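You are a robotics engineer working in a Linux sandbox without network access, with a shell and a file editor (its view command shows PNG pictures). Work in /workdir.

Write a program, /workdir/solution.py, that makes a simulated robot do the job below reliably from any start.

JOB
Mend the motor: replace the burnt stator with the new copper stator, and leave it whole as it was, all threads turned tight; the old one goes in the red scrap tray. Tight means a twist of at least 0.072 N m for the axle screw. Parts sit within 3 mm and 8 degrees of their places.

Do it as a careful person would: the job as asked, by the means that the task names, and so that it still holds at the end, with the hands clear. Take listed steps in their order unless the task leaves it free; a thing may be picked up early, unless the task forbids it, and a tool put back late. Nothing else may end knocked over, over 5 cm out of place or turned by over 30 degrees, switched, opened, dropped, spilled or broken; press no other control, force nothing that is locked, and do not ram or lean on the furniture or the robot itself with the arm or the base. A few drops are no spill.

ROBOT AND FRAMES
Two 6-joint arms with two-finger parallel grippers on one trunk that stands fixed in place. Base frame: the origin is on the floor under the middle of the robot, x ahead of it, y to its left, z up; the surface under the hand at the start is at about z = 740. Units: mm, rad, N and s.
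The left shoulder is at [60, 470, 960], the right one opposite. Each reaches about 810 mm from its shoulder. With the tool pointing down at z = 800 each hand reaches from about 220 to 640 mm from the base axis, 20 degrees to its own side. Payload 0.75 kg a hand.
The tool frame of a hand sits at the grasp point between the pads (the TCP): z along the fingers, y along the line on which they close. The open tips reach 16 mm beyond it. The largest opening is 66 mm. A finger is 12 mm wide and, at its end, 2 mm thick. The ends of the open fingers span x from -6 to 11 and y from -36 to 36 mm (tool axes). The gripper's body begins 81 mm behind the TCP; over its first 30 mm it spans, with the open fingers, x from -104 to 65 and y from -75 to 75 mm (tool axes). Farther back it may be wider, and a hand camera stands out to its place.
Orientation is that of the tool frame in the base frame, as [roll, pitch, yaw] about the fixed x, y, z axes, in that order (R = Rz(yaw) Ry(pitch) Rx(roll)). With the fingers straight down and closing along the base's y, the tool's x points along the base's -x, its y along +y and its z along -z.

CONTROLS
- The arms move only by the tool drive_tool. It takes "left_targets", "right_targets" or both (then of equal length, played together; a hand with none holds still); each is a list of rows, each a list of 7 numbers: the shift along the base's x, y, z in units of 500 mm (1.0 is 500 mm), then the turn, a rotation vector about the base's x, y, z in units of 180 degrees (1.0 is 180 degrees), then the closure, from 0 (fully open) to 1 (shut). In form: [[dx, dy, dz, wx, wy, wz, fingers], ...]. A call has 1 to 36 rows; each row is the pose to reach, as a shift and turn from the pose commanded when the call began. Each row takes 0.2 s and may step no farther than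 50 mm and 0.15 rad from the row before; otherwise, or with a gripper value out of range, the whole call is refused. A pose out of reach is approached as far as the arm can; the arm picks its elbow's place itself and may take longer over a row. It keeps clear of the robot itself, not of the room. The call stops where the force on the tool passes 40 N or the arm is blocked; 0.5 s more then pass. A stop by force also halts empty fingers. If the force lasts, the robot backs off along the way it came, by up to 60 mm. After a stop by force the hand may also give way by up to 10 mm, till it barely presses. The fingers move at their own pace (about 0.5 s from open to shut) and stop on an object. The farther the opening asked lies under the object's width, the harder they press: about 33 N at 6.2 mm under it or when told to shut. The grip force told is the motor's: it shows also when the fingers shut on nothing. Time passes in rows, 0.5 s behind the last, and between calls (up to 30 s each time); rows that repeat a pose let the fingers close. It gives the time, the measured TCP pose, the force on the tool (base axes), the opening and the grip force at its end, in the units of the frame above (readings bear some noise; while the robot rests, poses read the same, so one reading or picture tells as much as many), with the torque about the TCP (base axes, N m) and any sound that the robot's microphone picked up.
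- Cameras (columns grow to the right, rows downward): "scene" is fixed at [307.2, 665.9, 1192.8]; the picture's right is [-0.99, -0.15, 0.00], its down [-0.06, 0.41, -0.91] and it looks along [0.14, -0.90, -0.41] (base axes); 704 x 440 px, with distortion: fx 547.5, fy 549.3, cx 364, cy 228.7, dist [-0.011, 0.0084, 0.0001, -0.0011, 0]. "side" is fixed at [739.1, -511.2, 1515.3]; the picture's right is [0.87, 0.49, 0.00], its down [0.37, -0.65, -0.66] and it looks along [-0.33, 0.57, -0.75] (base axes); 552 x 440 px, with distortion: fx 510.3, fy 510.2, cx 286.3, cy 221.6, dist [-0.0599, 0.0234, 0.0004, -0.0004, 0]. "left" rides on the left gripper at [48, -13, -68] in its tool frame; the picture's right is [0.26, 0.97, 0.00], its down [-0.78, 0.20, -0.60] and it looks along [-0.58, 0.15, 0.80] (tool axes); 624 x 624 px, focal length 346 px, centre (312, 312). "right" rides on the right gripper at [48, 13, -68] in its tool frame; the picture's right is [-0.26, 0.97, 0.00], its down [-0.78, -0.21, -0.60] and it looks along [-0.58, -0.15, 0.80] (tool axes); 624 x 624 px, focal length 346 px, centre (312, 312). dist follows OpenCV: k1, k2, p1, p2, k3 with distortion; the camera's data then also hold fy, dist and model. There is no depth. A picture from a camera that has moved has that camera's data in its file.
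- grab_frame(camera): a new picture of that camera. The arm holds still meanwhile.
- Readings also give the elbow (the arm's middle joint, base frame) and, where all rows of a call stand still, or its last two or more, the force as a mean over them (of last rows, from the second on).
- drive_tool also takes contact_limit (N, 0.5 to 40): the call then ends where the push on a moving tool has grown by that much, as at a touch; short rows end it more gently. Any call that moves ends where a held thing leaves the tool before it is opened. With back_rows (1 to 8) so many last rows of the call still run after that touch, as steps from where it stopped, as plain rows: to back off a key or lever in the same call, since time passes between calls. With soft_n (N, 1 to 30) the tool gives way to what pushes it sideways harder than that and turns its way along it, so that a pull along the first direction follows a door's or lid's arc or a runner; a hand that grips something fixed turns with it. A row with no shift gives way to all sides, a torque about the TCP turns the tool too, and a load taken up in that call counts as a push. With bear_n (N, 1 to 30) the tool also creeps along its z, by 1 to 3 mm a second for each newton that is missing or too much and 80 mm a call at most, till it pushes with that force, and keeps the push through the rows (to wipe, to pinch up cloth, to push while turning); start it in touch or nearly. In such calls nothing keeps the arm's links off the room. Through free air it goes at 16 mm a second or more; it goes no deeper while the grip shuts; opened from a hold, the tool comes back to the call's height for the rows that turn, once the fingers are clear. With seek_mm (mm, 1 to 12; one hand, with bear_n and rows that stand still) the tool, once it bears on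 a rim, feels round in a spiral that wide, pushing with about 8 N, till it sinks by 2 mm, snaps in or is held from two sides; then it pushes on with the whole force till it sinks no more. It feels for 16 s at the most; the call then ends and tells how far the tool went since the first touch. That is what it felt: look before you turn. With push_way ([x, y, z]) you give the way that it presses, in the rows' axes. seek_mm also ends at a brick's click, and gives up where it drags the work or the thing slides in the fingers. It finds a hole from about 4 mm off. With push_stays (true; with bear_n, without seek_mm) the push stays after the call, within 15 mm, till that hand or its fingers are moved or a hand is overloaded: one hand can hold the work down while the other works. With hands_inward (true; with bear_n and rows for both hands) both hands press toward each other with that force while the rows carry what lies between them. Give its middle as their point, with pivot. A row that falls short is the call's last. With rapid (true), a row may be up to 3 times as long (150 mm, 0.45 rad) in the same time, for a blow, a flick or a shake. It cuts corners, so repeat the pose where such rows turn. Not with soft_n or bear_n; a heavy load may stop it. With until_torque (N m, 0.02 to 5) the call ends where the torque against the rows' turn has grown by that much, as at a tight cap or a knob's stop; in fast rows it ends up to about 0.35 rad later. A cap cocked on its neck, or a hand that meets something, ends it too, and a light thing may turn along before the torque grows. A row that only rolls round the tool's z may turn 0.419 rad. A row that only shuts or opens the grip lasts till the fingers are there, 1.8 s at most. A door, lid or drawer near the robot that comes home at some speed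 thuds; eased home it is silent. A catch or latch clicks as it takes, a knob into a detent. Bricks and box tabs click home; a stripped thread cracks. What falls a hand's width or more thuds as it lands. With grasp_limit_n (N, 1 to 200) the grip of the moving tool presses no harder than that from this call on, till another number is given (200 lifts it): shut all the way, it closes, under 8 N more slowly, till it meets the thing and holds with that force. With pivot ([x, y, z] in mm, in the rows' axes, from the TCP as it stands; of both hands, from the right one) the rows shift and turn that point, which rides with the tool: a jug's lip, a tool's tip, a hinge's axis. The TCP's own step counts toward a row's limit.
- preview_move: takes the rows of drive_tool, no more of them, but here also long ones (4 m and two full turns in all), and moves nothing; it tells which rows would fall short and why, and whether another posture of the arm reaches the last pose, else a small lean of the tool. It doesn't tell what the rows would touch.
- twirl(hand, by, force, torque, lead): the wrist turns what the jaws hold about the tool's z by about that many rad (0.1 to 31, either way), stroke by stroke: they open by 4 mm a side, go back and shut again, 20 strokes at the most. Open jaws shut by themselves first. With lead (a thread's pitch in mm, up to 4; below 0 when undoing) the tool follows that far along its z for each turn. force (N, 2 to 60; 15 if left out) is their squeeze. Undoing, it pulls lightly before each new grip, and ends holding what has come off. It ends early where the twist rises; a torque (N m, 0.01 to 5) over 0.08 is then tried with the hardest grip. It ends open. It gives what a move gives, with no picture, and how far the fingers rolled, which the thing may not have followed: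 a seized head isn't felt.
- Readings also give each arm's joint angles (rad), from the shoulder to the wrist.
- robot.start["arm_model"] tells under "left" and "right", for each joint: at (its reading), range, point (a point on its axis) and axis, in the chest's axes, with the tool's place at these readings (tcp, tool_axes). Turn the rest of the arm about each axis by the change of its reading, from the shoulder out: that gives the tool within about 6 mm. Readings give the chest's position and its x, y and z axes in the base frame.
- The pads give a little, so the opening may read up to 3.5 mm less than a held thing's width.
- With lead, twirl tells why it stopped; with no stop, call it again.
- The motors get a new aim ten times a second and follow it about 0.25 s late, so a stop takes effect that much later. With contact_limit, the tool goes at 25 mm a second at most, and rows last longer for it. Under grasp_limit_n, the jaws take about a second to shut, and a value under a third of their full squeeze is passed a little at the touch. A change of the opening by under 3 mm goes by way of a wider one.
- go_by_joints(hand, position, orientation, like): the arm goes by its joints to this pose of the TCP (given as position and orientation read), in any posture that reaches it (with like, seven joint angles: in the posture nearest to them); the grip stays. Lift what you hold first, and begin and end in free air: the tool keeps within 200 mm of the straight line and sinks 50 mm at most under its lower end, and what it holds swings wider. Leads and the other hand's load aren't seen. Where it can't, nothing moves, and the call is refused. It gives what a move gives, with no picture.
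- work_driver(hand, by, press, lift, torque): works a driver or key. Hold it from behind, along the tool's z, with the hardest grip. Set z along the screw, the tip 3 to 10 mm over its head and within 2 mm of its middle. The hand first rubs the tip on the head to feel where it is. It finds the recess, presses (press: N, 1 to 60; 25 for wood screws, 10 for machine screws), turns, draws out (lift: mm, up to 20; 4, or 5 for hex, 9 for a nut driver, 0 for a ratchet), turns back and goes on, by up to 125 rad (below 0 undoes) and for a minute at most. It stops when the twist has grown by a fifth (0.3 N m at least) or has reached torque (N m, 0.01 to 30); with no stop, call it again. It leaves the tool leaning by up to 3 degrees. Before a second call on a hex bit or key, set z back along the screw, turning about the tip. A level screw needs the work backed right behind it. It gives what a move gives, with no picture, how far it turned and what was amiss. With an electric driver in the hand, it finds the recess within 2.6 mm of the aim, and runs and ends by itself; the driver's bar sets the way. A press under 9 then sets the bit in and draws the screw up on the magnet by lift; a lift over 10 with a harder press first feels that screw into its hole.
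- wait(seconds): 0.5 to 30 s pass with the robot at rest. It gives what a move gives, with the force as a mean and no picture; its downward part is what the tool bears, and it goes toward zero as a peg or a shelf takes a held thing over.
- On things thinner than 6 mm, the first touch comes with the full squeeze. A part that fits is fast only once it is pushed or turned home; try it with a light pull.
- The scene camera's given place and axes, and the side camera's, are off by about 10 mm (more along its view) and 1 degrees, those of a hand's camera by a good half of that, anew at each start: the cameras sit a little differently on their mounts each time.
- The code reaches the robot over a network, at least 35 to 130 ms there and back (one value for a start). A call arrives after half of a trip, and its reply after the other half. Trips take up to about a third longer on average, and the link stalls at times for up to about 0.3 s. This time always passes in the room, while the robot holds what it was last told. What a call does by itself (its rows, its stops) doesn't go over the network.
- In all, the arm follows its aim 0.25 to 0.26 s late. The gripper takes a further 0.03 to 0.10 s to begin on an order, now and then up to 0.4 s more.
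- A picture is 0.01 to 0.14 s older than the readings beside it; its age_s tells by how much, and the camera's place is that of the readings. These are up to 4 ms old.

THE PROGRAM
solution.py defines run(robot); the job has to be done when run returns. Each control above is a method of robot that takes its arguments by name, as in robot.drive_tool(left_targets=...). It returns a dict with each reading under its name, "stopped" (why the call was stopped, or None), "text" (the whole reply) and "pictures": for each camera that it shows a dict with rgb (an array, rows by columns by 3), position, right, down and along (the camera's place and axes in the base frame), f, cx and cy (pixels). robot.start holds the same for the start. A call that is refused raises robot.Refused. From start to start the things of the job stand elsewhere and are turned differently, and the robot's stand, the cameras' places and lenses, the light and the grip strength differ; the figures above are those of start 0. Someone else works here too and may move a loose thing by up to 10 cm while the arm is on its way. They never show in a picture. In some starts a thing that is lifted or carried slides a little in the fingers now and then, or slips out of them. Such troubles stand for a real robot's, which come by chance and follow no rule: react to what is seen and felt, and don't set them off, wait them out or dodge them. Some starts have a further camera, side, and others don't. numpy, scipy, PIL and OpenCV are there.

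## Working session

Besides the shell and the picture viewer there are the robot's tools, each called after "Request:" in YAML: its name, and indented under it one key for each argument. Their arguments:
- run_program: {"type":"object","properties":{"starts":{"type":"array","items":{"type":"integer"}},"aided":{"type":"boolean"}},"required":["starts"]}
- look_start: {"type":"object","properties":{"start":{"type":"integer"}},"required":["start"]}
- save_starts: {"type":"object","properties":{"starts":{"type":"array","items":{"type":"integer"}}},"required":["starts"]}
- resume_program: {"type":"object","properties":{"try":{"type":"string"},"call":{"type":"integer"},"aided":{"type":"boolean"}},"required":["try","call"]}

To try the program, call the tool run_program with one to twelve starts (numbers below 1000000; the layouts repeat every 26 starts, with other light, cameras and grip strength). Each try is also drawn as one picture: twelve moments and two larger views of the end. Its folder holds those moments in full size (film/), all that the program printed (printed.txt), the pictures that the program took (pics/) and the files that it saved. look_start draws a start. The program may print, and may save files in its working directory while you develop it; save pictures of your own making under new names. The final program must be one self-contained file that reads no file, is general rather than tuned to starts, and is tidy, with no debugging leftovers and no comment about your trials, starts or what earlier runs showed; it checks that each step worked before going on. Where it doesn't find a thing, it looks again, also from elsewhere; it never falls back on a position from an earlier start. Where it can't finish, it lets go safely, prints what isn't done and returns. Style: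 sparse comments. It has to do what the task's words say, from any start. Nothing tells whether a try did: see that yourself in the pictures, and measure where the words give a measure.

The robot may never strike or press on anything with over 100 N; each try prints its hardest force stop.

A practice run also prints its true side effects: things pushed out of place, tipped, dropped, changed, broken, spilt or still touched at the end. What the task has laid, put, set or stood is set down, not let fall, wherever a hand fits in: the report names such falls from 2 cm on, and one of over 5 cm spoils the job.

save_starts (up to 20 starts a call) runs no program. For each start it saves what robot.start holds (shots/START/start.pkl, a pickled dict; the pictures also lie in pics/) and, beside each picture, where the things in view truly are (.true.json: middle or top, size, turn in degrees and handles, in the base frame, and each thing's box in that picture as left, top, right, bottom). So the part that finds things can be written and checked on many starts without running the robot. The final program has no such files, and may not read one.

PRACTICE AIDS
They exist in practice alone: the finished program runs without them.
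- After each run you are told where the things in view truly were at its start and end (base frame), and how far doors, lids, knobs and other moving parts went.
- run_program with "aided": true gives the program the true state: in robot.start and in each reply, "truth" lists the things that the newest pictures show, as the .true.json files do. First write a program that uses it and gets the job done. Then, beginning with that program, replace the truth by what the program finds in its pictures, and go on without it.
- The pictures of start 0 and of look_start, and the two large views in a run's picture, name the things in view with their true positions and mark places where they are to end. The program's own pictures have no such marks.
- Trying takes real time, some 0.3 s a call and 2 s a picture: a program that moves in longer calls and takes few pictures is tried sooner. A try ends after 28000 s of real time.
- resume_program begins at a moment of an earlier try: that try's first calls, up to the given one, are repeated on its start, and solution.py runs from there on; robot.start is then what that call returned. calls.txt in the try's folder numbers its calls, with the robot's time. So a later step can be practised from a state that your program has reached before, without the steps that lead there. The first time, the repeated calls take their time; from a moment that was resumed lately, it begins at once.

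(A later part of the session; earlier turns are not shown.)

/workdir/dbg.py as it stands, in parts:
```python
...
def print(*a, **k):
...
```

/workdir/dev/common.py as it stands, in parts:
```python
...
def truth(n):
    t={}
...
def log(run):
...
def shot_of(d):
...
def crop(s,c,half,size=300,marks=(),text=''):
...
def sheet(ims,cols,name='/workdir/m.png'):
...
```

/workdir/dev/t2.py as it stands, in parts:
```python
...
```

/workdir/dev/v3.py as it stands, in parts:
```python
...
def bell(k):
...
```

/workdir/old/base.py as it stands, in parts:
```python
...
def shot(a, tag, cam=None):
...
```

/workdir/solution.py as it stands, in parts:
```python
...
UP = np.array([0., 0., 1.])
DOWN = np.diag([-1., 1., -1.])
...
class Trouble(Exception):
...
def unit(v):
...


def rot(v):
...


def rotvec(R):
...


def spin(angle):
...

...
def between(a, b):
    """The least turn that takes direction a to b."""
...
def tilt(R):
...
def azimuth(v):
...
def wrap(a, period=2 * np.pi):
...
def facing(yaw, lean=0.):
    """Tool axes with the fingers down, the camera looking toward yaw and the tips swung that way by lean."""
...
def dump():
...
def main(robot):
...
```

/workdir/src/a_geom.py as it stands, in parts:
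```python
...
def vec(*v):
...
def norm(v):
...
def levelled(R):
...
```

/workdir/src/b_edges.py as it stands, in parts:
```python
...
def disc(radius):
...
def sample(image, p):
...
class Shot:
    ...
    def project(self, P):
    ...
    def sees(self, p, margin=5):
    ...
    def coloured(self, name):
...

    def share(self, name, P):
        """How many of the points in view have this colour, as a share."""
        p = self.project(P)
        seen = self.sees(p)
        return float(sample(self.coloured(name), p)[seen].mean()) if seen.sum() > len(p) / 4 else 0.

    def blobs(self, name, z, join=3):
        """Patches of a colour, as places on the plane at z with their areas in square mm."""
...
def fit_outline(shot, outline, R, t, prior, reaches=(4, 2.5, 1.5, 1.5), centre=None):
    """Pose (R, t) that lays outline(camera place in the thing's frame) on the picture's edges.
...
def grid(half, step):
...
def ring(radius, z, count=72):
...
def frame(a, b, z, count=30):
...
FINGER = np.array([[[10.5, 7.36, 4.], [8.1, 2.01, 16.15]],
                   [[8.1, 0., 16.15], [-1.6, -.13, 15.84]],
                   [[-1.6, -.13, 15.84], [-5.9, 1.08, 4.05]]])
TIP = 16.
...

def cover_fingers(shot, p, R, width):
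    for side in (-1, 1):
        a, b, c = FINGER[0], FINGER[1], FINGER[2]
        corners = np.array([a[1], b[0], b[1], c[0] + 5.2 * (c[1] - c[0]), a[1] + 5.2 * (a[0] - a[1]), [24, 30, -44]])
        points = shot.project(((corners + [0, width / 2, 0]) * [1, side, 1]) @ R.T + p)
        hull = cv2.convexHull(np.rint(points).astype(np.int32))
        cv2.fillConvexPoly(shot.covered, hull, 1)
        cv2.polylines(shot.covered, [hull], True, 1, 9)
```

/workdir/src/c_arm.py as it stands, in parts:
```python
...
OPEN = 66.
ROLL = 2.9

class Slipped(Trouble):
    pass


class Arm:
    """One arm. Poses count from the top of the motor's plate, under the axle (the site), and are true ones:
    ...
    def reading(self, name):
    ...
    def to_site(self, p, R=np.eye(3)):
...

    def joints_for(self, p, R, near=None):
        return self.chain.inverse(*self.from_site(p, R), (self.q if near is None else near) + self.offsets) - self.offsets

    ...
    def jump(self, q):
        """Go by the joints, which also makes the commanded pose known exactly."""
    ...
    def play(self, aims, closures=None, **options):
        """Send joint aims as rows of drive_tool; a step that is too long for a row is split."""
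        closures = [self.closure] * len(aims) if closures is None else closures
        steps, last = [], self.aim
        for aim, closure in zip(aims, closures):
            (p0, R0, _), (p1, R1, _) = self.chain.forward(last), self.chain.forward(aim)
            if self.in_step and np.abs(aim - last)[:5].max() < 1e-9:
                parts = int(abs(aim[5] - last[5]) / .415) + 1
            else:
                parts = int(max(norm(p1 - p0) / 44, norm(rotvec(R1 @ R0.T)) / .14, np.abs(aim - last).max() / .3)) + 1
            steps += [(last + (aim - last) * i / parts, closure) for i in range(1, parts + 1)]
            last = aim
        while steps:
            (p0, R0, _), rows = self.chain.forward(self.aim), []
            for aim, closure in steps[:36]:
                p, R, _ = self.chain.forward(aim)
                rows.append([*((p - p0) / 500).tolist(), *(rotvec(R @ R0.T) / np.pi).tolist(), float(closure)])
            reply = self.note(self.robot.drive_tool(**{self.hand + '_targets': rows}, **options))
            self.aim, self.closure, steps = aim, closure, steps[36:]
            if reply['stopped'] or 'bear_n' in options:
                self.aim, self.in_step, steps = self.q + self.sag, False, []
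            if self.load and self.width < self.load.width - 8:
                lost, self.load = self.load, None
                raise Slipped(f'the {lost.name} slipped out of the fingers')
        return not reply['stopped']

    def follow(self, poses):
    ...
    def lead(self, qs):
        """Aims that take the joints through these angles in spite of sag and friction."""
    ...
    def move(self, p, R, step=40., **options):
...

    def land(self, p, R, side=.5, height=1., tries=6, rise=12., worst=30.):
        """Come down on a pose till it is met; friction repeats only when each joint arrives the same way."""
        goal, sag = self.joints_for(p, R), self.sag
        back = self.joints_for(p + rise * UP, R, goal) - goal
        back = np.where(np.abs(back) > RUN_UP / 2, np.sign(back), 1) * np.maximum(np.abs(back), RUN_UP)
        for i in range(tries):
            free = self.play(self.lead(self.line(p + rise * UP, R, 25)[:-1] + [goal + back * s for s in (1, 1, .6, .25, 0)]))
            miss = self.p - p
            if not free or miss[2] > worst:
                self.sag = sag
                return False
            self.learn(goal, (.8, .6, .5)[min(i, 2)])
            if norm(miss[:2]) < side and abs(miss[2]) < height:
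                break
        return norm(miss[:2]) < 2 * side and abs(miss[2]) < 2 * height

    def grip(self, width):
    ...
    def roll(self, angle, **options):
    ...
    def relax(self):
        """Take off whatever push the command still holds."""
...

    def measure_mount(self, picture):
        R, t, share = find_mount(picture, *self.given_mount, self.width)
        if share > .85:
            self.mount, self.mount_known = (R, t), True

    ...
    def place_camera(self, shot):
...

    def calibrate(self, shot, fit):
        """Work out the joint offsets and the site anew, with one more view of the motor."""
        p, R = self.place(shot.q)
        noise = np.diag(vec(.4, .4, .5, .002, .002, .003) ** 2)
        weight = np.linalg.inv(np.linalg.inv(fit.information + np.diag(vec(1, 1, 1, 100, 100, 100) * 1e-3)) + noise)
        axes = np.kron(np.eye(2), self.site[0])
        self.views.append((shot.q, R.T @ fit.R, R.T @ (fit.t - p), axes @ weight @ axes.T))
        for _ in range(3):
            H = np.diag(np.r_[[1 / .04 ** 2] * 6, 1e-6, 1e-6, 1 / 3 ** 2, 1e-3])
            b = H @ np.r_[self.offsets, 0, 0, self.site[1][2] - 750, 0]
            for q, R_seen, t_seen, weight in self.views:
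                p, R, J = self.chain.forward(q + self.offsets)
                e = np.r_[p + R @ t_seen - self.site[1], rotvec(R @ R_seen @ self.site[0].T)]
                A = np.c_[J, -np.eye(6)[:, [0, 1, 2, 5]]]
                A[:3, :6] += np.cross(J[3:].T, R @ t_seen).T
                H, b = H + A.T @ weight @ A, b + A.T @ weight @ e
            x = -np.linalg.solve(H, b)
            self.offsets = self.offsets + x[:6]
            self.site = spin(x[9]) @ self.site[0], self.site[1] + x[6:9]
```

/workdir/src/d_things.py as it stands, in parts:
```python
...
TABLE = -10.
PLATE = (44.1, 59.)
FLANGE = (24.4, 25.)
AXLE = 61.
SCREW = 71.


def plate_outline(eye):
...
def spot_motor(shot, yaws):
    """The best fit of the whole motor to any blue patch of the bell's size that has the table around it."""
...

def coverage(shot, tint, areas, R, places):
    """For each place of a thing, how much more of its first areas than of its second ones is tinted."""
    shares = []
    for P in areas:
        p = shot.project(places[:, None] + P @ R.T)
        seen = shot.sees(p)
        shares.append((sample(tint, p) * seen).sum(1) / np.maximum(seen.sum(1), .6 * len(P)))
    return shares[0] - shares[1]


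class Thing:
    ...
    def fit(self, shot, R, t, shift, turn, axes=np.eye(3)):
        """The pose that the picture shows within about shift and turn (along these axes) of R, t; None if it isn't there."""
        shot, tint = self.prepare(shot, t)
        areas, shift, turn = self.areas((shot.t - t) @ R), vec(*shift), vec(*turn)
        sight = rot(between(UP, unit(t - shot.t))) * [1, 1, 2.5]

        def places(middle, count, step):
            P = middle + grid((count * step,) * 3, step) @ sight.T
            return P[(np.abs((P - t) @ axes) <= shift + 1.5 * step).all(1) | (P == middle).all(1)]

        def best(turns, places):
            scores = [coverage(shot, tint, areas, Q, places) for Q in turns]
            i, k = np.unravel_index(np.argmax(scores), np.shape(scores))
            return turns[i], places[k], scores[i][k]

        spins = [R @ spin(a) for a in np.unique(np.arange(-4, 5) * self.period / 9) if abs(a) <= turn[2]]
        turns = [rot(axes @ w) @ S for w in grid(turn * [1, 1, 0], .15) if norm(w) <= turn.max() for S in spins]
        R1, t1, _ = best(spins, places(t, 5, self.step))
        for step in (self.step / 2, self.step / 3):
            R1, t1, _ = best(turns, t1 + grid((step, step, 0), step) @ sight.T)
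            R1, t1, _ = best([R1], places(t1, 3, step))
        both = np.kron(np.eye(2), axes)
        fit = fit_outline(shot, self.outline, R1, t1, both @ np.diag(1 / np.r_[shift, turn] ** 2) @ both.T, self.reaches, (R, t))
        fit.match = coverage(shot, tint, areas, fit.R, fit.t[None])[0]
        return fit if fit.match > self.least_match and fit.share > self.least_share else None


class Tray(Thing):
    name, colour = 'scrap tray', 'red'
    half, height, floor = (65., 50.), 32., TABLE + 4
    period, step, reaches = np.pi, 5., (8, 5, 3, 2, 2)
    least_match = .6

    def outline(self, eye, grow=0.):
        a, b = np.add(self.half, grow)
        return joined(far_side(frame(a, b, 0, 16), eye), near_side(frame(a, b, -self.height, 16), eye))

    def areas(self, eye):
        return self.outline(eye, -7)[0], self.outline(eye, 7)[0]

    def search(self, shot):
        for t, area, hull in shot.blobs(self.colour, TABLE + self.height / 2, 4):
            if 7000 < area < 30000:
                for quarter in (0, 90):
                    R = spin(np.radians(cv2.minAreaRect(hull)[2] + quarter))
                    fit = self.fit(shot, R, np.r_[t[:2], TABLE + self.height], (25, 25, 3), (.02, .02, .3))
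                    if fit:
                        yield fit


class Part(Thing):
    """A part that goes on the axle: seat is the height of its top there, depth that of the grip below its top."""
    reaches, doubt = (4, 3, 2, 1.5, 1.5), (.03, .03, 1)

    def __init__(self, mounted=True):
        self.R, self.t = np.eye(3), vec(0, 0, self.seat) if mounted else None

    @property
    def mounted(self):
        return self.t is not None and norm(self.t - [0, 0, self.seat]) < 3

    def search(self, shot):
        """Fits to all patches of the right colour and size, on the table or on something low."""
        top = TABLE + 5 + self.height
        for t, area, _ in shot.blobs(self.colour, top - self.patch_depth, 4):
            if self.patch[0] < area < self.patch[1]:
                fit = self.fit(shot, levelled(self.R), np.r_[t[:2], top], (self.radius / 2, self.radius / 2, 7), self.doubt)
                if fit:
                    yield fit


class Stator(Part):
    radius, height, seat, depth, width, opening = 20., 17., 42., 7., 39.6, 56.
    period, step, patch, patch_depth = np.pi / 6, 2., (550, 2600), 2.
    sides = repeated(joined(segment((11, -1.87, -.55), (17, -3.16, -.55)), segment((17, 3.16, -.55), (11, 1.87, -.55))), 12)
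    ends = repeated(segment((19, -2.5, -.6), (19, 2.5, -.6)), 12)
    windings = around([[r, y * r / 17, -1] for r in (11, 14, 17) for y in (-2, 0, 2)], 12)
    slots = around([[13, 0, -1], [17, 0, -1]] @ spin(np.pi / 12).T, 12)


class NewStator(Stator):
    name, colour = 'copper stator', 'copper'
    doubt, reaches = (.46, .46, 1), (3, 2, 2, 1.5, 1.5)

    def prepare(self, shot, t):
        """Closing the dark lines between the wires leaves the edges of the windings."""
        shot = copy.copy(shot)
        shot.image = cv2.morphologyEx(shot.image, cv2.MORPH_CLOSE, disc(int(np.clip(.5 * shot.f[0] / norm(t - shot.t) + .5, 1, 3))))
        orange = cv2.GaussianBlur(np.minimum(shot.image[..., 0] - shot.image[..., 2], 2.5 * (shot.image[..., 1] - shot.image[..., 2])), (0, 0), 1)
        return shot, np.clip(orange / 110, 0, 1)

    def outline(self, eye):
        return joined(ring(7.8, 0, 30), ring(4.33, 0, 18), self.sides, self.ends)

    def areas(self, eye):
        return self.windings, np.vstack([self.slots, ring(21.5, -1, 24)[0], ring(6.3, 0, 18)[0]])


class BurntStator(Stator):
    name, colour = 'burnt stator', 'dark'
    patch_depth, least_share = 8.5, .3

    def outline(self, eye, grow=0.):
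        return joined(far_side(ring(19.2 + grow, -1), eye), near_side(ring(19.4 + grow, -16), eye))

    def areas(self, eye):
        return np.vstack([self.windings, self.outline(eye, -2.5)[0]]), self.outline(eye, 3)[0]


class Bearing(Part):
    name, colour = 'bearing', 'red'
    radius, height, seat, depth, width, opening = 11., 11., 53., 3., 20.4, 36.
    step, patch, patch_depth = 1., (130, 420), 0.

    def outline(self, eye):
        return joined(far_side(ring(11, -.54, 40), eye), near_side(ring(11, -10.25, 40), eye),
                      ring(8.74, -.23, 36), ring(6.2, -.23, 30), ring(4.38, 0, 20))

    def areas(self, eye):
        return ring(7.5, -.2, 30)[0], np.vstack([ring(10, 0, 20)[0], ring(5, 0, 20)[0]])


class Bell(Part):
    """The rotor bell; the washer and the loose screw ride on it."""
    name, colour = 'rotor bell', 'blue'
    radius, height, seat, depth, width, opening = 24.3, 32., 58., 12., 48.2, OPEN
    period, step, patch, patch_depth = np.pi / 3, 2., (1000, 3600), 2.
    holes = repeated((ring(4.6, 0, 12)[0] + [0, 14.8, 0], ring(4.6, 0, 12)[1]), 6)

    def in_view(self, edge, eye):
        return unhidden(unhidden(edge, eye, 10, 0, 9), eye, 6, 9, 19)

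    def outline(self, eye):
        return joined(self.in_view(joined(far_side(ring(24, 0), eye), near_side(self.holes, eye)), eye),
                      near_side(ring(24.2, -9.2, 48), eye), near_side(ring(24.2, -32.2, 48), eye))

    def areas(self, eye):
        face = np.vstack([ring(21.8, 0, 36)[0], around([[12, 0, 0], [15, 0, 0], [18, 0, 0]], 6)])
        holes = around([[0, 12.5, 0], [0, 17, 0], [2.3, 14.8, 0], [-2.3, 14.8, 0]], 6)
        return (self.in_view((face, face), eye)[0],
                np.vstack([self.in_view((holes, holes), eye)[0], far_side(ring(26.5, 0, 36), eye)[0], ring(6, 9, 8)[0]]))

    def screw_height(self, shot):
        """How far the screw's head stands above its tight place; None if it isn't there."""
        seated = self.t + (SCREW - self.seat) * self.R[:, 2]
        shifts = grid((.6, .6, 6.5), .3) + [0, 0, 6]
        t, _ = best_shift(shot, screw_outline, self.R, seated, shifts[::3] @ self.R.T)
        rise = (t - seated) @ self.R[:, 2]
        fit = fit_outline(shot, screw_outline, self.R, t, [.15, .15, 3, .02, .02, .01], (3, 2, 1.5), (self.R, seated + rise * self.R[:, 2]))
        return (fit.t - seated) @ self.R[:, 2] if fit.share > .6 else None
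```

```bash
cd /workdir; python3 - <<'E'
s=open('src/d_things.py').read()
s=s.replace('''        both = np.kron(np.eye(2), axes)
        fit = fit_outline(shot, self.outline, R1, t1, both @ np.diag(1 / np.r_[shift, turn] ** 2) @ both.T, self.reaches, (R, t))
''','''        both = np.kron(np.eye(2), axes)
        prior = both @ np.diag(1 / np.r_[shift, turn[:2], turn[2] if self.period else .001] ** 2) @ both.T
        reaches = np.maximum(self.step * shot.f[0] / norm(t - shot.t) * vec(1, .7, .5, .35, 0, 0), (3, 2.5, 2, 2, 1.5, 1.5))
        starts = [(R, t)] + [(R1, t1 + depth * (t1 - shot.t)) for depth in (0, -.03, .03)]
        fit = max((fit_outline(shot, self.outline, *start, prior, reaches, (R, t)) for start in starts), key=lambda f: f.count)
''')
s=s.replace("    period, step, reaches = np.pi, 5., (8, 5, 3, 2, 2)\n","    period, step = np.pi, 5.\n")
s=s.replace("    reaches, doubt = (4, 3, 2, 1.5, 1.5), (.03, .03, 1)\n","    doubt = .03, .03, 1\n")
s=s.replace("    doubt, reaches = (.46, .46, 1), (3, 2, 2, 1.5, 1.5)\n","    doubt, step = (.46, .46, 1), 1.5\n")
open('src/d_things.py','w').write(s)
E
python3 dev/t4.py | cut -c1-150;  python3 dev/t2.py | grep -v "cu 0.0s" | grep -v tour
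```

```text
rotor bell screw m0.91 s0.97 n85 [ 0.22  0.39 58.66] [ 0.3 -0.2  0. ] -0.4 0.1s None base 0.94 88 [-0.69  0.73 -1.2 ]
rotor bell screw2 m0.95 s0.94 n75 [ 0.51  0.23 58.72] [ 0.3 -0.2  0. ] -0.4 0.1s 4.365163613104356 base 0.95 89 [-0.3   0.49 -1.  ]
rotor bell screw3 m0.93 s0.97 n69 [ 0.47 -0.11 58.46] [ 0.4 -0.2  0. ] -0.4 0.1s 4.9837199625876005 base 0.95 84 [-0.35  0.19 -0.89]
rotor bell screw4 m0.91 s0.96 n77 [ 0.34  0.14 58.37] [ 0.5 -0.2  0. ] -0.5 0.1s 4.754221200935058 base 0.55 46 [ 0.18  0.48 -0.4 ]
rotor bell rotor bell above m0.93 s0.98 n99 [-0.39 -0.34 58.18] [ 0.2  0.2 -0. ] -0.5 0.1s 4.970542590837266 base 0.82 84 [ 0.2  -0.41 -0.45]
rotor bell rotor bell at m0.84 s0.96 n81 [-0.47 -0.26 57.85] [ 0.1  0.2 -0. ] -0.4 0.1s 4.898772128643416 base 0.87 67 [ 0.12 -0.31 -0.8 ]
rotor bell rotor bell grip m0.86 s0.90 n61 [-0.44 -0.94 57.59] [-0.3 -0.2  0. ] -0.5 0.1s 4.951142392651169 base 0.85 66 [ 0.14 -0.29 -0.98]
rotor bell rotor bell in m0.93 s0.81 n57 [-0.26 -0.84 57.7 ] [ 0.1 -0.1  0. ] -1.3 0.1s 4.946799516374645 base 0.86 63 [ 0.28 -0.43 -0.89]
rotor bell rotor bell left m0.98 s0.90 n92 [-0.32 -0.69 57.87] [ 0.2  0.2 -0. ] -1.3 0.1s 4.446707472507522 base 0.80 81 [ 0.25 -0.41 -0.83]
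rotor bell s0 m0.98 s0.96 n72 [ 0.52 -0.3  57.95] [ 0.3 -0.2  0. ] -0.5 0.1s 5.407558187799614 base 0.96 101 [-0.37  0.37 -1.09]
rotor bell s1 m0.98 s0.96 n72 [ 0.35 -0.19 57.98] [ 0.4 -0.2  0. ] -0.5 0.1s 4.263690932809823 base 0.97 102 [-0.53  0.52 -1.12]
rotor bell s2 m0.97 s0.93 n70 [ 0.4  -0.05 57.99] [ 0.4 -0.2  0. ] -0.6 0.1s 3.4889219051102613 base 0.97 102 [-0.46  0.6  -1.08]
rotor bell s3 m0.96 s0.95 n71 [ 0.57 -0.18 57.98] [ 0.3 -0.2  0. ] -0.5 0.1s 2.6793678290351384 base 0.96 100 [-0.38  0.5  -1.17]
rotor bell s4 m0.97 s0.96 n72 [ 0.26 -0.11 58.24] [ 0.3 -0.2  0. ] -0.4 0.1s 1.9552020604373668 base 0.95 99 [-0.59  0.56 -0.87]
rotor bell s5 m0.97 s0.95 n71 [ 0.43 -0.19 58.23] [ 0.3 -0.2  0. ] -0.3 0.1s 1.2679745068659678 base 0.96 100 [-0.49  0.42 -0.94]
rotor bell s6 m0.97 s0.93 n69 [ 0.34 -0.4  58.14] [ 0.3 -0.2  0. ] -0.5 0.1s 0.6277946750472132 base 0.97 102 [-0.54  0.28 -1.  ]
rotor bell s7 m0.97 s0.96 n70 [ 0.57 -0.2  58.18] [ 0.3 -0.2  0. ] -0.5 0.1s 0.07548427142072307 base 0.97 101 [-0.27  0.52 -0.89]
rotor bell s8 m0.99 s0.95 n69 [ 0.3  -0.26 58.22] [ 0.4 -0.1  0. ] -0.6 0.1s 0.11639361116290214 base 0.94 98 [-0.58  0.44 -0.82]
rotor bell seated m0.98 s1.00 n75 [ 0.22 -0.17 58.06] [ 0.4 -0.2  0. ] -0.7 0.1s 0.08384607670638144 base 0.99 104 [-0.65  0.58 -1.11]
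bearing ball bearing above m0.81 s0.89 n112 [-0.56 -0.92 53.38] [-0.1 -0.2  0. ] 0.0 0.1s  base 0.80 77 [ 0.02 -0.51 -0.75]
bearing ball bearing at m0.77 s0.79 n100 [-0.29 -0.98 52.62] [-0.  -0.1  0. ] 0.0 0.1s  base 0.84 69 [ 0.31 -0.51 -0.99]
bearing ball bearing grip m0.73 s0.74 n78 [ 0.51 -0.67 53.  ] [ 0.  0. -0.] 0.0 0.1s  base 0.80 67 [ 0.42 -0.49 -0.79]
bearing burnt stator above m0.00 s0.49 n62 [ 0.44  0.03 51.98] [ 0.  0. -0.] 0.0 0.1s  base 0.83 73 [ 0.16  0.05 -0.33]
burnt stator ball bearing above m0.32 s0.53 n38 [-1.65  0.38 41.35] [-0.1  0.1  0. ] -1.9 0.1s  base 0.80 77 [ 0.02 -0.51 -0.75]
burnt stator burnt stator above m0.51 s0.61 n43 [-0.15 -0.43 42.18] [ 0.  0. -0.] -1.7 0.1s  base 0.83 73 [ 0.16  0.05 -0.33]
burnt stator burnt stator at m0.46 s0.58 n42 [-1.1  -0.29 42.66] [ 0.1 -0.   0. ] -2.2 0.1s  base 0.89 66 [ 0.12 -0.07 -0.63]
burnt stator burnt stator grip m0.31 s0.57 n31 [-0.74 -0.72 42.2 ] [-0.2 -0.   0. ] 1.7 0.1s  base 0.73 55 [ 0.36 -0.2  -0.41]
burnt stator bare m0.05 s0.36 n26 [-0.11  0.27 42.08] [-0. -0.  0.] 1.1 0.1s  base 0.48 43 [-0.59  0.73 -1.66]
search rotor bell rotor bell parked m0.95 s0.98 n100 [-41.19 100.44  21.81] [-0.2 -0.4  0. ] -0.6
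search rotor bell rotor bell above m0.92 s0.98 n100 [-42.23  99.79  21.86] [ 0.1 -0.4  0. ] -0.7
search rotor bell rotor bell at m0.76 s0.90 n76 [-41.98  99.46  21.17] [-0.3 -0.3  0. ] -0.7
search rotor bell bare m0.96 s0.94 n101 [-41.96  99.92  23.07] [ 1.  -0.5  0. ] -0.8
search bearing ball bearing parked m0.97 s0.98 n124 [-93.96  45.62   0.14] [ 0.1  0.1 -0. ] 0.0
search bearing ball bearing above m0.97 s0.96 n121 [-93.96  45.93   0.21] [-0.   0.1  0. ] -0.0
search bearing ball bearing at m1.00 s0.87 n109 [-94.3  45.6   0.8] [ 0. -0.  0.] -0.0
held rotor bell rotor bell grip m0.84 s0.90 n61 [-0.44 -0.94 57.58] [-0.3 -0.2  0. ] -0.5 [ 3.7   0.09 -2.53]
held rotor bell rotor bell up m0.89 s0.90 n62 [ -3.41  -2.8  107.48] [-0.6 -0.1  0. ] -0.5 [ 3.69  0.08 -2.4 ]
held rotor bell rotor bell grip m0.70 s0.90 n63 [-41.56  99.31  21.21] [ 0.1 -0.5  0. ] -0.9 [ 5.03 -0.   -3.33]
held rotor bell rotor bell up m0.91 s0.87 n61 [ -0.18  -3.84 129.33] [-0.  -0.6  0. ] -1.6 [ 5.01  0.08 -3.33]
held rotor bell rotor bell over m0.94 s0.93 n65 [-0.82 -1.81 68.99] [ 0.5 -0.6  0. ] -1.3 [ 5.03  0.01 -3.34]
held bearing ball bearing grip m0.73 s0.74 n78 [ 0.58 -0.71 52.85] [-0.   0.1  0. ] 0.3 [2.64 0.02 6.34]
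held bearing ball bearing up m0.99 s0.84 n88 [ -0.61  -1.66 106.77] [-0.2  0.8  0. ] 0.4 [ 2.6  -0.    6.43]
held bearing ball bearing grip m0.98 s0.87 n91 [-93.55  46.42   0.82] [ 0.2 -0.3  0. ] -0.0 [ 3.13 -0.    6.25]
held bearing ball bearing up m0.98 s0.85 n89 [  0.4   -2.64 120.88] [-0.1  0.2  0. ] -0.3 [3.06 0.01 6.43]
held bearing ball bearing over m0.98 s0.87 n90 [ 1.23  0.28 75.7 ] [-0.2  0.6  0. ] 0.2 [3.18 0.03 6.15]
held bearing ball bearing in m0.96 s0.77 n79 [ 3.79  0.09 69.9 ] [-0.4 15.3  0. ] -0.0 [3.   0.24 3.31]
held burnt stator burnt stator grip m0.22 s0.55 n30 [ 0.58 -0.94 42.01] [ 0.5  3.8 -0. ] -11.2 [ 2.71 -0.04  0.83]
held burnt stator burnt stator up m0.56 s0.64 n35 [-2.32 -1.93 92.22] [ 0.2 -0.5  0. ] 5.8 [4.29 0.13 0.63]
held burnt stator up m0.64 s0.53 n29 [-1.28 -1.51 98.64] [ 0.1  0.4 -0. ] -4.1 [ 2.89 -0.02  1.61]
held burnt stator bare m0.94 s0.59 n32 [-33.6   31.31 139.67] [-0.2  1.1  0. ] 0.1 [3.37 0.08 1.24]
held burnt stator bare2 m0.92 s0.52 n28 [-71.07   1.67 101.55] [  0.4 -17.8   0. ] -2.2 [3.84 0.05 1.24]
held burnt stator over m0.61 s0.55 n31 [-0.32 -0.78 81.35] [ 0.   0.5 -0. ] -3.9 [3.22 0.16 1.49]
027_start12 ([403.0, -77.0, 754.0], 91.0, 16) ([335.0, 96.0, 756.0], -77.0, 0)
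  survey cu m0.85 s0.93 n145 [-1.86  0.78 -3.17] [  0.2 -15.2   0. ] 0.8 0.5s
  survey cu m0.82 s0.96 n150 [-1.13  0.5  -3.31] [  0.4 -16.6   0. ] 0.5 0.5s
  survey cu m0.82 s0.84 n81 [-2.5   1.01 -1.2 ] [ 5.1  9.5 -0. ] 2.3 0.5s
  survey cu m0.82 s0.90 n81 [-1.73  0.64 -3.62] [  2.9 -16.8   0. ] -0.4 0.5s
  copper cu m0.82 s0.84 n131 [-0.75  0.17 -2.83] [  5.7 -16.    0. ] 0.1 0.5s
  copper cu m0.90 s0.91 n142 [-0.89 -0.3  -3.25] [  1.  -17.3   0. ] 0.4 0.5s
  copper cu m0.84 s0.94 n146 [-1.05  0.42 -3.86] [  1.6 -17.4   0. ] -0.0 0.5s
028_start2 ([527.0, -3.0, 754.0], 79.0, 16) ([350.0, 138.0, 756.0], -114.0, 0)
  survey cu m0.54 s0.94 n146 [ 1.94  0.09 -0.3 ] [ 0.8 16.2 -0. ] -11.4 0.5s
  survey cu m0.44 s0.92 n140 [1.86 0.01 0.37] [-0.4 16.1  0. ] -11.6 0.5s
  copper cu m0.52 s0.97 n151 [2.02 0.14 0.59] [-0.7 15.9  0. ] -11.5 0.6s
  copper cu m0.53 s0.97 n152 [1.64 0.29 0.66] [-0.  16.1  0. ] -11.5 0.6s
  copper cu m0.58 s0.94 n146 [1.51 0.4  0.15] [-0.2 15.9  0. ] -11.5 0.5s
028_start3 ([378.0, -125.0, 759.0], 11.0, 0) ([321.0, -13.0, 756.0], -86.0, 0)
  survey cu m0.75 s0.90 n141 [ 1.13 -0.27 -2.85] [ 1.  -0.7  0. ] 10.5 0.6s
  survey cu m0.66 s0.92 n143 [ 1.05  0.49 -2.05] [-0.2 -0.9  0. ] 10.5 0.5s
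  survey cu m0.86 s0.71 n111 [ 0.37  0.06 -3.55] [-9.9 -4.6  0. ] 10.5 0.5s
  survey cu m0.83 s0.86 n134 [ 0.73  0.14 -2.83] [-0.2  0.5  0. ] 10.5 0.5s
  copper cu m0.73 s0.92 n144 [ 1.09  0.76 -2.68] [-0.2 -0.4  0. ] 10.5 0.5s
  copper cu m0.70 s0.96 n150 [ 1.07 -0.01 -1.85] [ 0.6 -1.5  0. ] 10.7 0.5s
  copper cu m0.77 s0.94 n147 [ 0.6   0.34 -1.41] [ 1.7  0.4 -0. ] 10.9 0.5s
028_start5 ([475.0, -102.0, 759.0], -109.0, 0) ([381.0, 55.0, 756.0], -81.0, 0)
  survey cu m0.54 s0.88 n137 [ 0.5   0.29 -2.14] [ 1.3 -1.7  0. ] 10.6 0.5s
  survey cu m0.56 s0.92 n144 [ 0.97  0.68 -0.69] [ 0.6 -0.6  0. ] 10.5 0.5s
  survey cu m0.75 s0.71 n111 [ 0.54 -0.46 -4.8 ] [ 7.3 -4.   0. ] 10.4 0.5s
  survey cu m0.69 s0.76 n118 [ 1.27  0.53 -5.12] [-2.8 -6.5  0. ] 10.8 0.5s
  copper cu m0.54 s0.90 n140 [ 0.25  0.12 -1.04] [ 0.9 -0.6  0. ] 11.0 0.5s
  copper cu m0.58 s0.92 n143 [ 0.46  0.24 -2.05] [-0.8 -1.1  0. ] 10.6 0.5s
  copper cu m0.59 s0.93 n145 [ 0.49  0.54 -1.95] [ 1.4 -0.4  0. ] 11.1 0.5s
028_start8 ([567.0, -31.0, 755.0], 7.0, 18) ([450.0, -39.0, 756.0], -104.0, 0)
  copper cu m0.54 s0.95 n148 [-1.9  -1.87 -1.19] [18.4  2.8 -0. ] 7.2 0.5s
  copper cu m0.50 s0.96 n149 [-1.49 -1.55 -1.3 ] [18.1  3.2 -0. ] 7.3 0.5s
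  copper cu m0.51 s0.95 n148 [-1.38 -1.69 -1.21] [17.8  2.6 -0. ] 7.0 0.5s
028_start20 ([370.0, -54.0, 757.0], -50.0, 26) ([369.0, 118.0, 756.0], -72.0, 0)
  survey cu m0.51 s0.83 n129 [-1.21  3.49 -0.87] [-21.3 -14.6   0. ] 11.7 0.5s
  copper cu m0.58 s0.96 n150 [-1.6   3.14 -1.01] [-21.2 -14.3   0. ] 11.4 0.5s
  copper cu m0.61 s0.90 n141 [-1.1   3.15 -1.38] [-20.9 -15.3   0. ] 11.4 0.5s
  copper cu m0.54 s0.99 n154 [-1.39  3.62 -0.78] [-21.5 -14.4   0. ] 11.1 0.5s
028_start25 ([606.0, -170.0, 749.0], 34.0, 0) ([370.0, -14.0, 756.0], -98.0, 0)
  survey cu m0.27 s0.64 n100 [-4.09 -1.52  2.54] [-1.5 -0.3  0. ] 1.9 0.5s
  survey cu m0.61 s0.99 n147 [-0.54  1.02 -0.45] [-0.4 -0.5  0. ] 3.8 0.5s
  survey cu m0.59 s0.96 n149 [-1.58  0.12  1.12] [-0.5  0.7  0. ] 3.6 0.5s
  copper cu m0.65 s0.97 n151 [-0.06  0.01  0.16] [-1.2  0.4  0. ] 3.7 0.5s
  copper cu m0.63 s0.98 n153 [-0.02  0.65 -0.29] [ 0.3  1.3 -0. ] 3.7 0.5s
  copper cu m0.67 s0.96 n149 [ 0.68 -0.38 -0.3 ] [-1.7 -0.3  0. ] 3.7 0.5s
028_start14 ([483.0, 187.0, 749.0], 150.0, 0) ([358.0, 172.0, 756.0], -95.0, 0)
```

```bash
cd /workdir; cat > dev/t5.py <<'E'
exec(open('/workdir/dev/common.py').read())
for run in ('027_start12','028_start2','028_start3','028_start5','028_start8','028_start20','028_start25','028_start14'):
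    L=log(run); n=int(run.split('start')[1]); T=truth(n); m=np.array(T['rotor bell']['centre'])*[1,1,0]+[0,0,750]
    print(run,np.array(T['yellow screwdriver']['centre'])-m)
    for i,d in enumerate(L):
        s=shot_of(d); print('  ',d['tag'],[(t[:2].round(0).tolist(),int(a)) for t,a,_ in s.blobs('yellow',142) if a>60])
L=log('028_start5'); M=log('028_start20')
sheet([crop(shot_of(d),(312,312),312,400) for d in L[:4]+M[:4]],4)
E
python3 dev/t5.py
```

```text
027_start12 [  93. -178.   74.]
   tour [([97.0, -175.0], 777), ([4.0, -190.0], 114)]
   tour [([96.0, -176.0], 695), ([-23.0, -39.0], 111)]
   tour [([160.0, 59.0], 470), ([81.0, 69.0], 163), ([-68.0, -9.0], 87)]
   tour [([-62.0, 16.0], 101)]
   survey [([81.0, 44.0], 135), ([-43.0, -20.0], 77)]
   survey [([40.0, 18.0], 111), ([-14.0, -134.0], 132)]
   survey [([31.0, -102.0], 102), ([-25.0, 3.0], 74)]
   survey []
   copper []
   copper []
   copper []
028_start2 [ -50. -223.   74.]
   tour [([-49.0, -224.0], 488)]
   tour [([-50.0, -222.0], 540), ([-23.0, -47.0], 108)]
   tour [([177.0, 4.0], 469), ([101.0, 20.0], 172), ([-64.0, -21.0], 76)]
   tour [([-61.0, -3.0], 65)]
   survey [([167.0, 2.0], 459), ([96.0, 13.0], 136), ([-44.0, -21.0], 79)]
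   survey [([55.0, -12.0], 121)]
   survey [([-57.0, -133.0], 101), ([-27.0, 5.0], 80)]
   survey [([58.0, 19.0], 88)]
   copper []
   copper []
   copper []
028_start3 [ -49. -224.   74.]
   tour [([-47.0, -223.0], 577)]
   tour [([-4.0, -20.0], 107)]
   tour [([168.0, 52.0], 404), ([99.0, 75.0], 142), ([-50.0, 9.0], 98)]
   tour [([-46.0, 32.0], 110)]
   survey [([155.0, 32.0], 420), ([86.0, 39.0], 121), ([-41.0, -17.0], 85)]
   survey [([44.0, 16.0], 108), ([-69.0, -34.0], 61)]
   survey [([-22.0, 6.0], 80)]
   survey [([45.0, 36.0], 71)]
   copper []
   copper []
   copper []
028_start5 [ -75. -121.   74.]
   tour [([-69.0, -126.0], 143)]
   tour [([-39.0, -38.0], 100), ([-76.0, -120.0], 521)]
   tour [([146.0, 151.0], 400), ([67.0, 151.0], 133), ([-83.0, -8.0], 68)]
   tour [([-79.0, 16.0], 101)]
   survey [([-46.0, -18.0], 79), ([-76.0, -121.0], 619)]
   survey [([-73.0, -121.0], 691)]
   survey [([-76.0, -122.0], 697), ([-25.0, 6.0], 80)]
   survey []
   copper []
   copper []
   copper []
028_start8 [  11. -175.   74.]
   tour [([18.0, -175.0], 724), ([-74.0, -159.0], 97)]
   tour [([14.0, -174.0], 568), ([-42.0, -131.0], 87), ([-52.0, -6.0], 98)]
   tour [([66.0, 218.0], 459), ([-14.0, 220.0], 160)]
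   tour []
   survey [([-45.0, -8.0], 81)]
   survey [([-65.0, -114.0], 108), ([-76.0, -17.0], 61)]
   survey [([13.0, -179.0], 850), ([-13.0, -93.0], 80)]
   survey []
   copper []
   copper []
   copper []
028_start20 [  52. -245.   74.]
   tour [([54.0, -246.0], 743), ([-25.0, -208.0], 91)]
   tour [([50.0, -246.0], 702), ([13.0, -177.0], 104), ([-25.0, -4.0], 87)]
   tour [([114.0, 176.0], 429), ([39.0, 184.0], 152), ([-68.0, 26.0], 73)]
   tour []
   survey [([-47.0, -8.0], 79)]
   survey []
   survey [([9.0, -138.0], 112), ([-23.0, 12.0], 74)]
   survey []
   copper []
   copper []
   copper []
028_start25 [-110. -269.   74.]
   tour []
   tour [([168.0, 68.0], 361), ([-40.0, -5.0], 103)]
   tour [([140.0, 88.0], 395), ([53.0, 112.0], 125)]
   tour []
   survey [([-48.0, -8.0], 77)]
   survey [([27.0, 40.0], 84)]
   survey [([-22.0, 13.0], 71)]
   survey []
   copper []
   copper []
   copper []
028_start14 [ -73. -276.   74.]
   tour [([-73.0, -274.0], 587)]
   tour [([-69.0, -267.0], 193), ([-20.0, -36.0], 116)]
   tour [([106.0, 133.0], 411), ([38.0, 134.0], 152), ([-65.0, -6.0], 95)]
   tour [([43.0, 158.0], 158), ([-61.0, 18.0], 109)]
   survey [([-40.0, -17.0], 88)]
   survey [([14.0, 75.0], 103), ([-66.0, -33.0], 66)]
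   survey [([-21.0, 4.0], 80)]
   survey []
```

View /workdir/m.png

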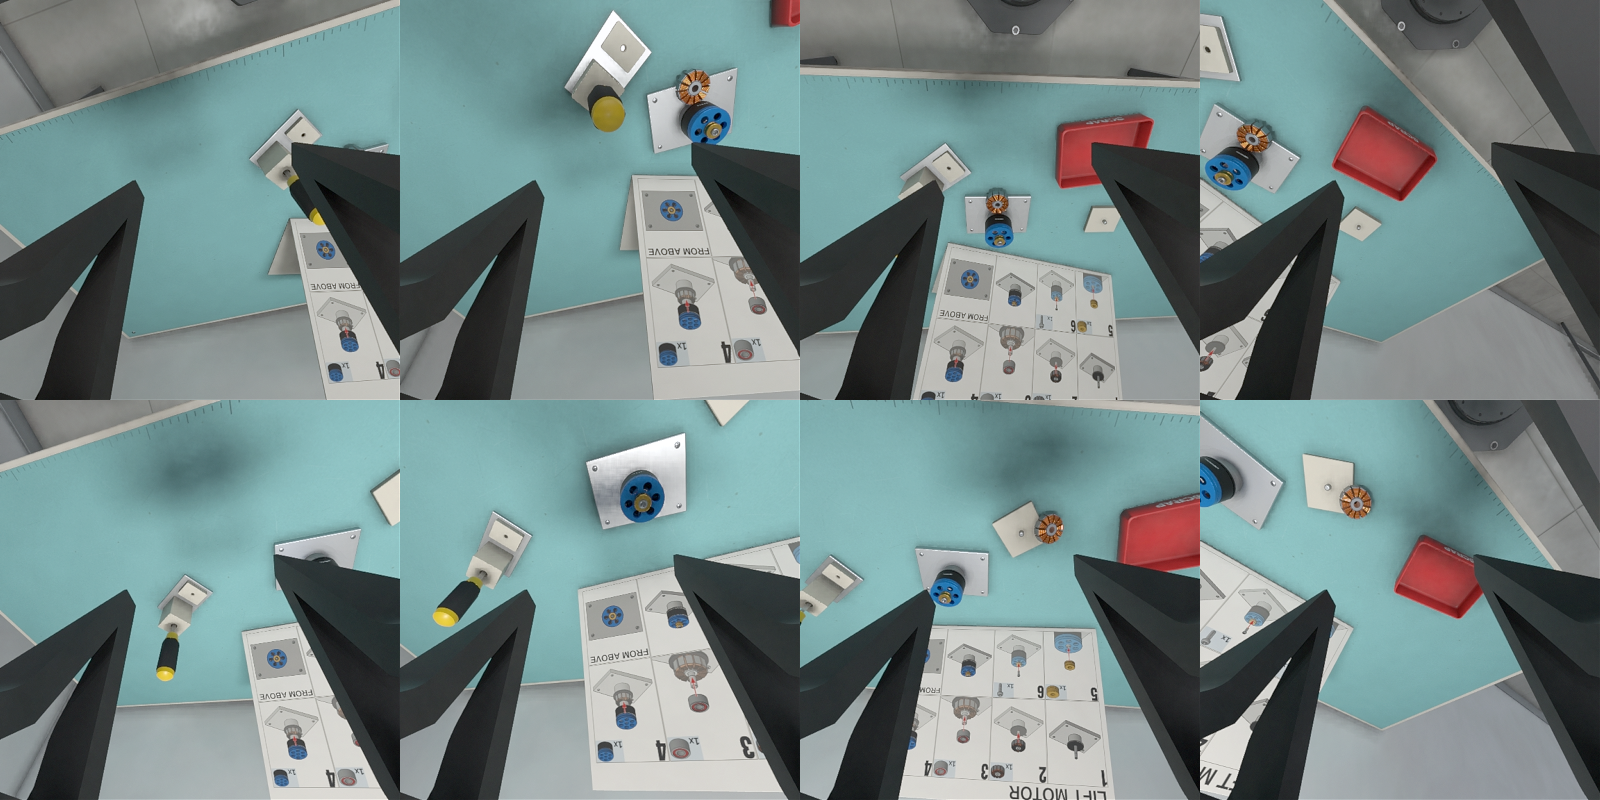

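```bash
cd /workdir; python3 - <<'E'
s=open('src/c_arm.py').read()
s=s.replace('''class Slipped(Trouble):
    pass
''','''class Lost(Trouble):
    def __init__(self, thing, how='is not where it was'):
        super().__init__(f'the {thing.name} {how}')
        self.thing = thing
''')
s=s.replace('''                lost, self.load = self.load, None
                raise Slipped(f'the {lost.name} slipped out of the fingers')
''','''                raise Lost(self.let_go(), 'slipped out of the fingers')
''')
s=s.replace('''    def joints_for(self''','''    def within_reach(self, p, R):
        """p, drawn toward the shoulder if it is too far off."""
        p, back = np.array(p, float), spin(self.outward(p))[:, 0] * 3
        for _ in range(200):
            if self.slack(p, R) > 5:
                break
            p -= back
        return p

    def joints_for(self''')
s=s.replace("def land(self, p, R, side=.5, height=1., tries=6, rise=12., worst=30.):","def land(self, p, R, side=.5, height=1., tries=6, rise=12 * UP, worst=30.):")
s=s.replace("p + rise * UP","p + rise")
s=s.replace('''    def measure_mount(self''','''    def hold(self, part):
        p, R = self.pose
        self.load, self.held = part, (R.T @ part.R, (part.t - p) @ R)

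    def carry_along(self):
        p, R = self.pose
        self.load.R, self.load.t = R @ self.held[0], p + R @ self.held[1]

    def let_go(self):
        self.carry_along()
        part, self.load = self.load, None
        return part

    def measure_mount(self''')
s=s.replace('''    def calibrate(self''','''    def shift_site(self, by):
        self.site = self.site[0], self.site[1] + self.site[0] @ by

    def calibrate(self''')
open('src/c_arm.py','w').write(s)
s=open('src/d_things.py').read()
s=s.replace("    doubt = .03, .03, 1\n","    plain = False\n")
s=s.replace("    doubt, step = (.46, .46, 1), 1.5\n","    step = 1.5\n")
s=s.replace("self.radius / 2, 7), self.doubt)","self.radius / 2, 7), self.doubt)")
s=s.replace("    plain = False\n","    doubt, vague = (.46, .46, 1), False\n")
s=s.replace("    patch_depth, least_share = 8.5, .3\n","    patch_depth, least_share, doubt, vague = 8.5, .3, (.02, .02, .01), True\n")
s=s.replace('''        self.R, self.t = np.eye(3), vec(0, 0, self.seat) if mounted else None
''','''        self.R, self.t = np.eye(3), vec(0, 0, self.seat) if mounted else None
        self.home = np.eye(3)

    def body(self):
        """Points round its top and its foot, in its own frame."""
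        return np.vstack([ring(self.radius, z, 16)[0] for z in (0, -self.height)])
''')
s=s.replace('''def coverage(''','''def spot_driver(shot):
    """The place of a yellow cap that has a dark handle under it."""
    for cap, area, _ in shot.blobs('yellow', DRIVER - 10):
        handle = cap - np.outer(np.arange(18, 56, 3), UP)
        if 300 < area < 1100 and shot.share('dark', handle) + shot.share('yellow', handle) > .6:
            return cap


def coverage(''')
s=s.replace("SCREW = 71.\n","SCREW = 71.\nDRIVER = 152.\n")
open('src/d_things.py','w').write(s)
E
cat > src/e_bench.py <<'E'


def hand_points(arm, width):
    """Points on the hand and on what it holds, in tool axes, and the room that each should keep."""
    near = [[x, side * (width / 2 + y), TIP - d] for d in (0, 6, 13, 22, 32, 44, 58, 72, 86)
            for x in (-1.6 - .36 * d, 3, 8.1 + .2 * d) for y in (0, 2 + .44 * d) for side in (-1, 1)]
    if arm.load:
        near += list(arm.load.body() @ arm.held[0].T + arm.held[1])
    far = np.vstack([grid((18, 27, 0), 9) + [52, -13 * arm.side, -58], grid((85, 75, 0), 15) + [-24, 0, -81],
                     grid((0, 75, 0), 15) + [65, 0, -81], grid((0, 75, 0), 15) + [-135, 0, -111], ring(60, -200, 12)[0]])
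    return np.vstack([near, far]), np.r_[np.zeros(len(near)), np.full(len(far), 8.)]


class Bench:
    """What stands on the table. Ground that never showed the table's colour counts as taken."""
    CELL, HALF = 4., (440, 640, 0)

    def __init__(self, parts, tray):
        self.parts, self.tray, self.driver = parts, tray, None
        self.cells = (grid(self.HALF, self.CELL) + [0, 0, TABLE]).reshape(int(2 * self.HALF[0] / self.CELL) + 1, -1, 3)
        self.free = np.zeros(self.cells.shape[:2], bool)
        self.ground = self.slope = self.room = None

    def add(self, shot):
        p = shot.project(self.cells)
        table = cv2.erode(shot.coloured('table'), disc(2))
        self.free |= (sample(table, p) > .9) & shot.sees(p) & (unit(self.cells - shot.t)[..., 2] < -.4)
        cap = spot_driver(shot)
        self.driver = self.driver if cap is None else cap
        self.redraw()

    def redraw(self):
        """Small patches of taken ground are low things; large ones rise from their edge, as the leaflet does."""
        known = np.min([self.beside(self.cells, solid) for solid in self.solids()], 0) < 8
        taken = (~self.free & ~known).astype(np.uint8)
        large = cv2.morphologyEx(taken, cv2.MORPH_OPEN, disc(int(70 / self.CELL)))
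        self.slope = 1.4 * self.CELL * cv2.distanceTransform(large, cv2.DIST_L2, 5)
        self.ground = TABLE + np.clip(self.slope, 8 * taken, 265)
        self.room = self.CELL * cv2.distanceTransform(self.free.astype(np.uint8), cv2.DIST_L2, 5)

    def rule_out(self, place, radius):
        self.free &= np.linalg.norm(self.cells[..., :2] - place[:2], axis=-1) > radius
        self.redraw()

    def cell(self, P):
        i = np.rint((P[..., :2] + self.HALF[:2]) / self.CELL).astype(int)
        return tuple(np.clip(i[..., k], 0, self.free.shape[k] - 1) for k in (0, 1))

    def on_table(self, place):
        return self.slope[self.cell(place)] < 15

    def solids(self, skip=()):
        """Upright prisms with rounded corners: middle, axes, half sizes, corner radius and top."""
        axle, square = np.zeros(3), np.eye(3)
        solids = [(axle, square, np.add(PLATE, 1), 0, 0), (axle, square, 0, *FLANGE), (axle, square, 0, 7, AXLE)]
        if self.driver is not None:
            solids += [(self.driver, square, 0, 78, 46), (self.driver, square, 0, 17, DRIVER)]
        if self.tray.t is not None:
            (a, b), R, t = self.tray.half, self.tray.R, self.tray.t
            solids += [(t + side * R @ wall, R, half, 1.5, TABLE + self.tray.height) for side in (-1, 1)
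                       for wall, half in ((vec(a - 1.5, 0, 0), (0, b)), (vec(0, b - 1.5, 0), (a, 0)))]
        for part in self.parts:
            if part.t is not None and part not in skip:
                solids.append((part.t, square, 0, part.radius, part.t[2] + part.radius * np.sin(tilt(part.R))))
                if isinstance(part, Bell):
                    solids.append((part.t, square, 0, 9, part.t[2] + 18))
        return solids

    @staticmethod
    def beside(P, solid):
        middle, R, half, radius, _ = solid
        return np.linalg.norm(np.maximum(np.abs((P[..., :2] - middle[:2]) @ R[:2, :2]) - half, 0), axis=-1) - radius

    def gap(self, P, skip=()):
        gap = (P[..., 2] - self.ground[self.cell(P)]) * np.where(self.slope[self.cell(P)] > 8, .6, 1)
        for solid in self.solids(skip):
            side, over = self.beside(P, solid) - 2, P[..., 2] - solid[4]
            gap = np.minimum(gap, np.where((side > 0) & (over > 0), np.hypot(side, over), np.maximum(side, over)))
        return gap

    def clearance(self, arm, p, R, width, skip=()):
        """The least room that the hand has at each of these poses."""
        points, room = hand_points(arm, width)
        return (self.gap(p[..., None, :] + points @ np.swapaxes(R, -1, -2), (*skip, arm.load)) - room).min(-1)

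    def spots(self, part):
        """Places on the bare table for a part, with the room around it at each."""
        places = self.cells[::3, ::3]
        room = np.min([self.room[::3, ::3] + 4] + [self.beside(places, solid) for solid in self.solids((part,))], 0) - part.radius
        return places[room > 10], room[room > 10]
E
cat > src/f_hands.py <<'E'


PAD = vec(3, 0, 10)
MARGIN = 14.
HOVER = 45.
CEILING = 280.
# Base x, y and yaw from which the right hand sees the table; the left hand's are their mirror images.
LOOKOUTS = ((300, -400, -.6), (300, -330, 0), (440, -330, -.3), (440, -230, 0), (300, -120, .3), (300, -10, 1))


def heading_of(R):
    return azimuth(np.cross(R[:, 1], UP))


class Hands:
    """Looking, moving, taking and setting down, with either arm."""

    def __init__(self, robot):
        state = dict(robot.start)
        self.right, self.left = Arm(robot, 'right', state), Arm(robot, 'left', state)
        self.bell, self.bearing, self.burnt, self.copper = Bell(), Bearing(), BurntStator(), NewStator(mounted=False)
        self.tray = Tray()
        self.bench = Bench((self.bell, self.bearing, self.burnt, self.copper), self.tray)
        self.busy = None
        self.heading = None

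    def travel(self, arm, p, R):
        """Go to a pose, as low as clears what stands on the way."""
        if self.busy not in (None, arm):
            self.rest(self.busy)
        self.busy = arm
        (p0, R0), q0, q1 = arm.pose, arm.q, arm.joints_for(arm.within_reach(p, R), R)
        q1[5] = np.clip(wrap(q1[5]), -ROLL, ROLL) if abs(q1[5]) > ROLL + .1 else q1[5]
        shares = np.linspace(0, 1, int(max(norm(p - p0) / 12, np.abs(q1 - q0).max() / .06)) + 2)
        turns = np.array([arm.place(q0 + s * (q1 - q0))[1] for s in shares])
        line = p0 + shares[:, None] * (p - p0)
        for height in np.r_[np.arange(min(p0[2], p[2]), CEILING, 8), CEILING]:
            path = np.array([arm.within_reach(np.r_[a[:2], max(a[2], height)], Q) for a, Q in zip(line, turns)])
            if self.bench.clearance(arm, path, turns, arm.width).min() > MARGIN:
                break
        free = path[0][2] < p0[2] + 2 or arm.move(path[0], R0, step=20)
        free = free and arm.play(arm.lead(arm.follow(list(zip(path, turns))[::-2][::-1][1:] or [(path[-1], R)])))
        free = free and (path[-1][2] < p[2] + 2 or arm.move(arm.within_reach(p, R), R, step=20))
        if not free:
            raise Trouble(f'the {arm.hand} hand was stopped on its way')

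    def rest(self, arm):
        self.travel(arm, *arm.to_site(vec(300, 400 * arm.side, 1020), facing(0)))
        self.busy = None

    def look(self, arm):
        """A picture; what the hand holds is measured in it, then masked."""
        shot = arm.look()
        if arm.load:
            part = arm.load
            arm.carry_along()
            if not part.vague:
                self.measure_load(arm, shot)
            cover(shot, part.body() * 1.05 @ part.R.T + part.t)
        return shot

    def measure_load(self, arm, shot):
        part, axes = arm.load, arm.R
        fit = part.fit(shot, part.R, part.t, (7, .4, 9), (.02, .46, .2), axes)
        if not fit:
            raise Trouble(f"can't see how the {part.name} lies in the fingers")
        turn = between(fit.R[:, 2], part.R[:, 2])
        if norm(turn) < .06:
            fit = part.fit(shot, rot(turn) @ fit.R, fit.t, (1, .4, 1), (.008, .008, .05), axes) or fit
        part.R, part.t = fit.R, fit.t
        arm.hold(part)

    def look_at(self, arm, place, height, back=0., turn=0.):
        R = facing(arm.outward(place) + turn)
        p = arm.within_reach(place + height * UP + back * R[:, 0], R)
        while p[2] < CEILING and self.bench.clearance(arm, p, R, OPEN) < MARGIN:
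            p = arm.within_reach(p + 8 * UP, R)
        self.travel(arm, p, R)
        if not arm.load and arm.width < OPEN - 3:
            arm.grip(OPEN)
        return self.look(arm)

    def best_find(self, thing, shots):
        fits = [fit for shot in shots for fit in thing.search(shot) if self.bench.on_table(fit.t)]
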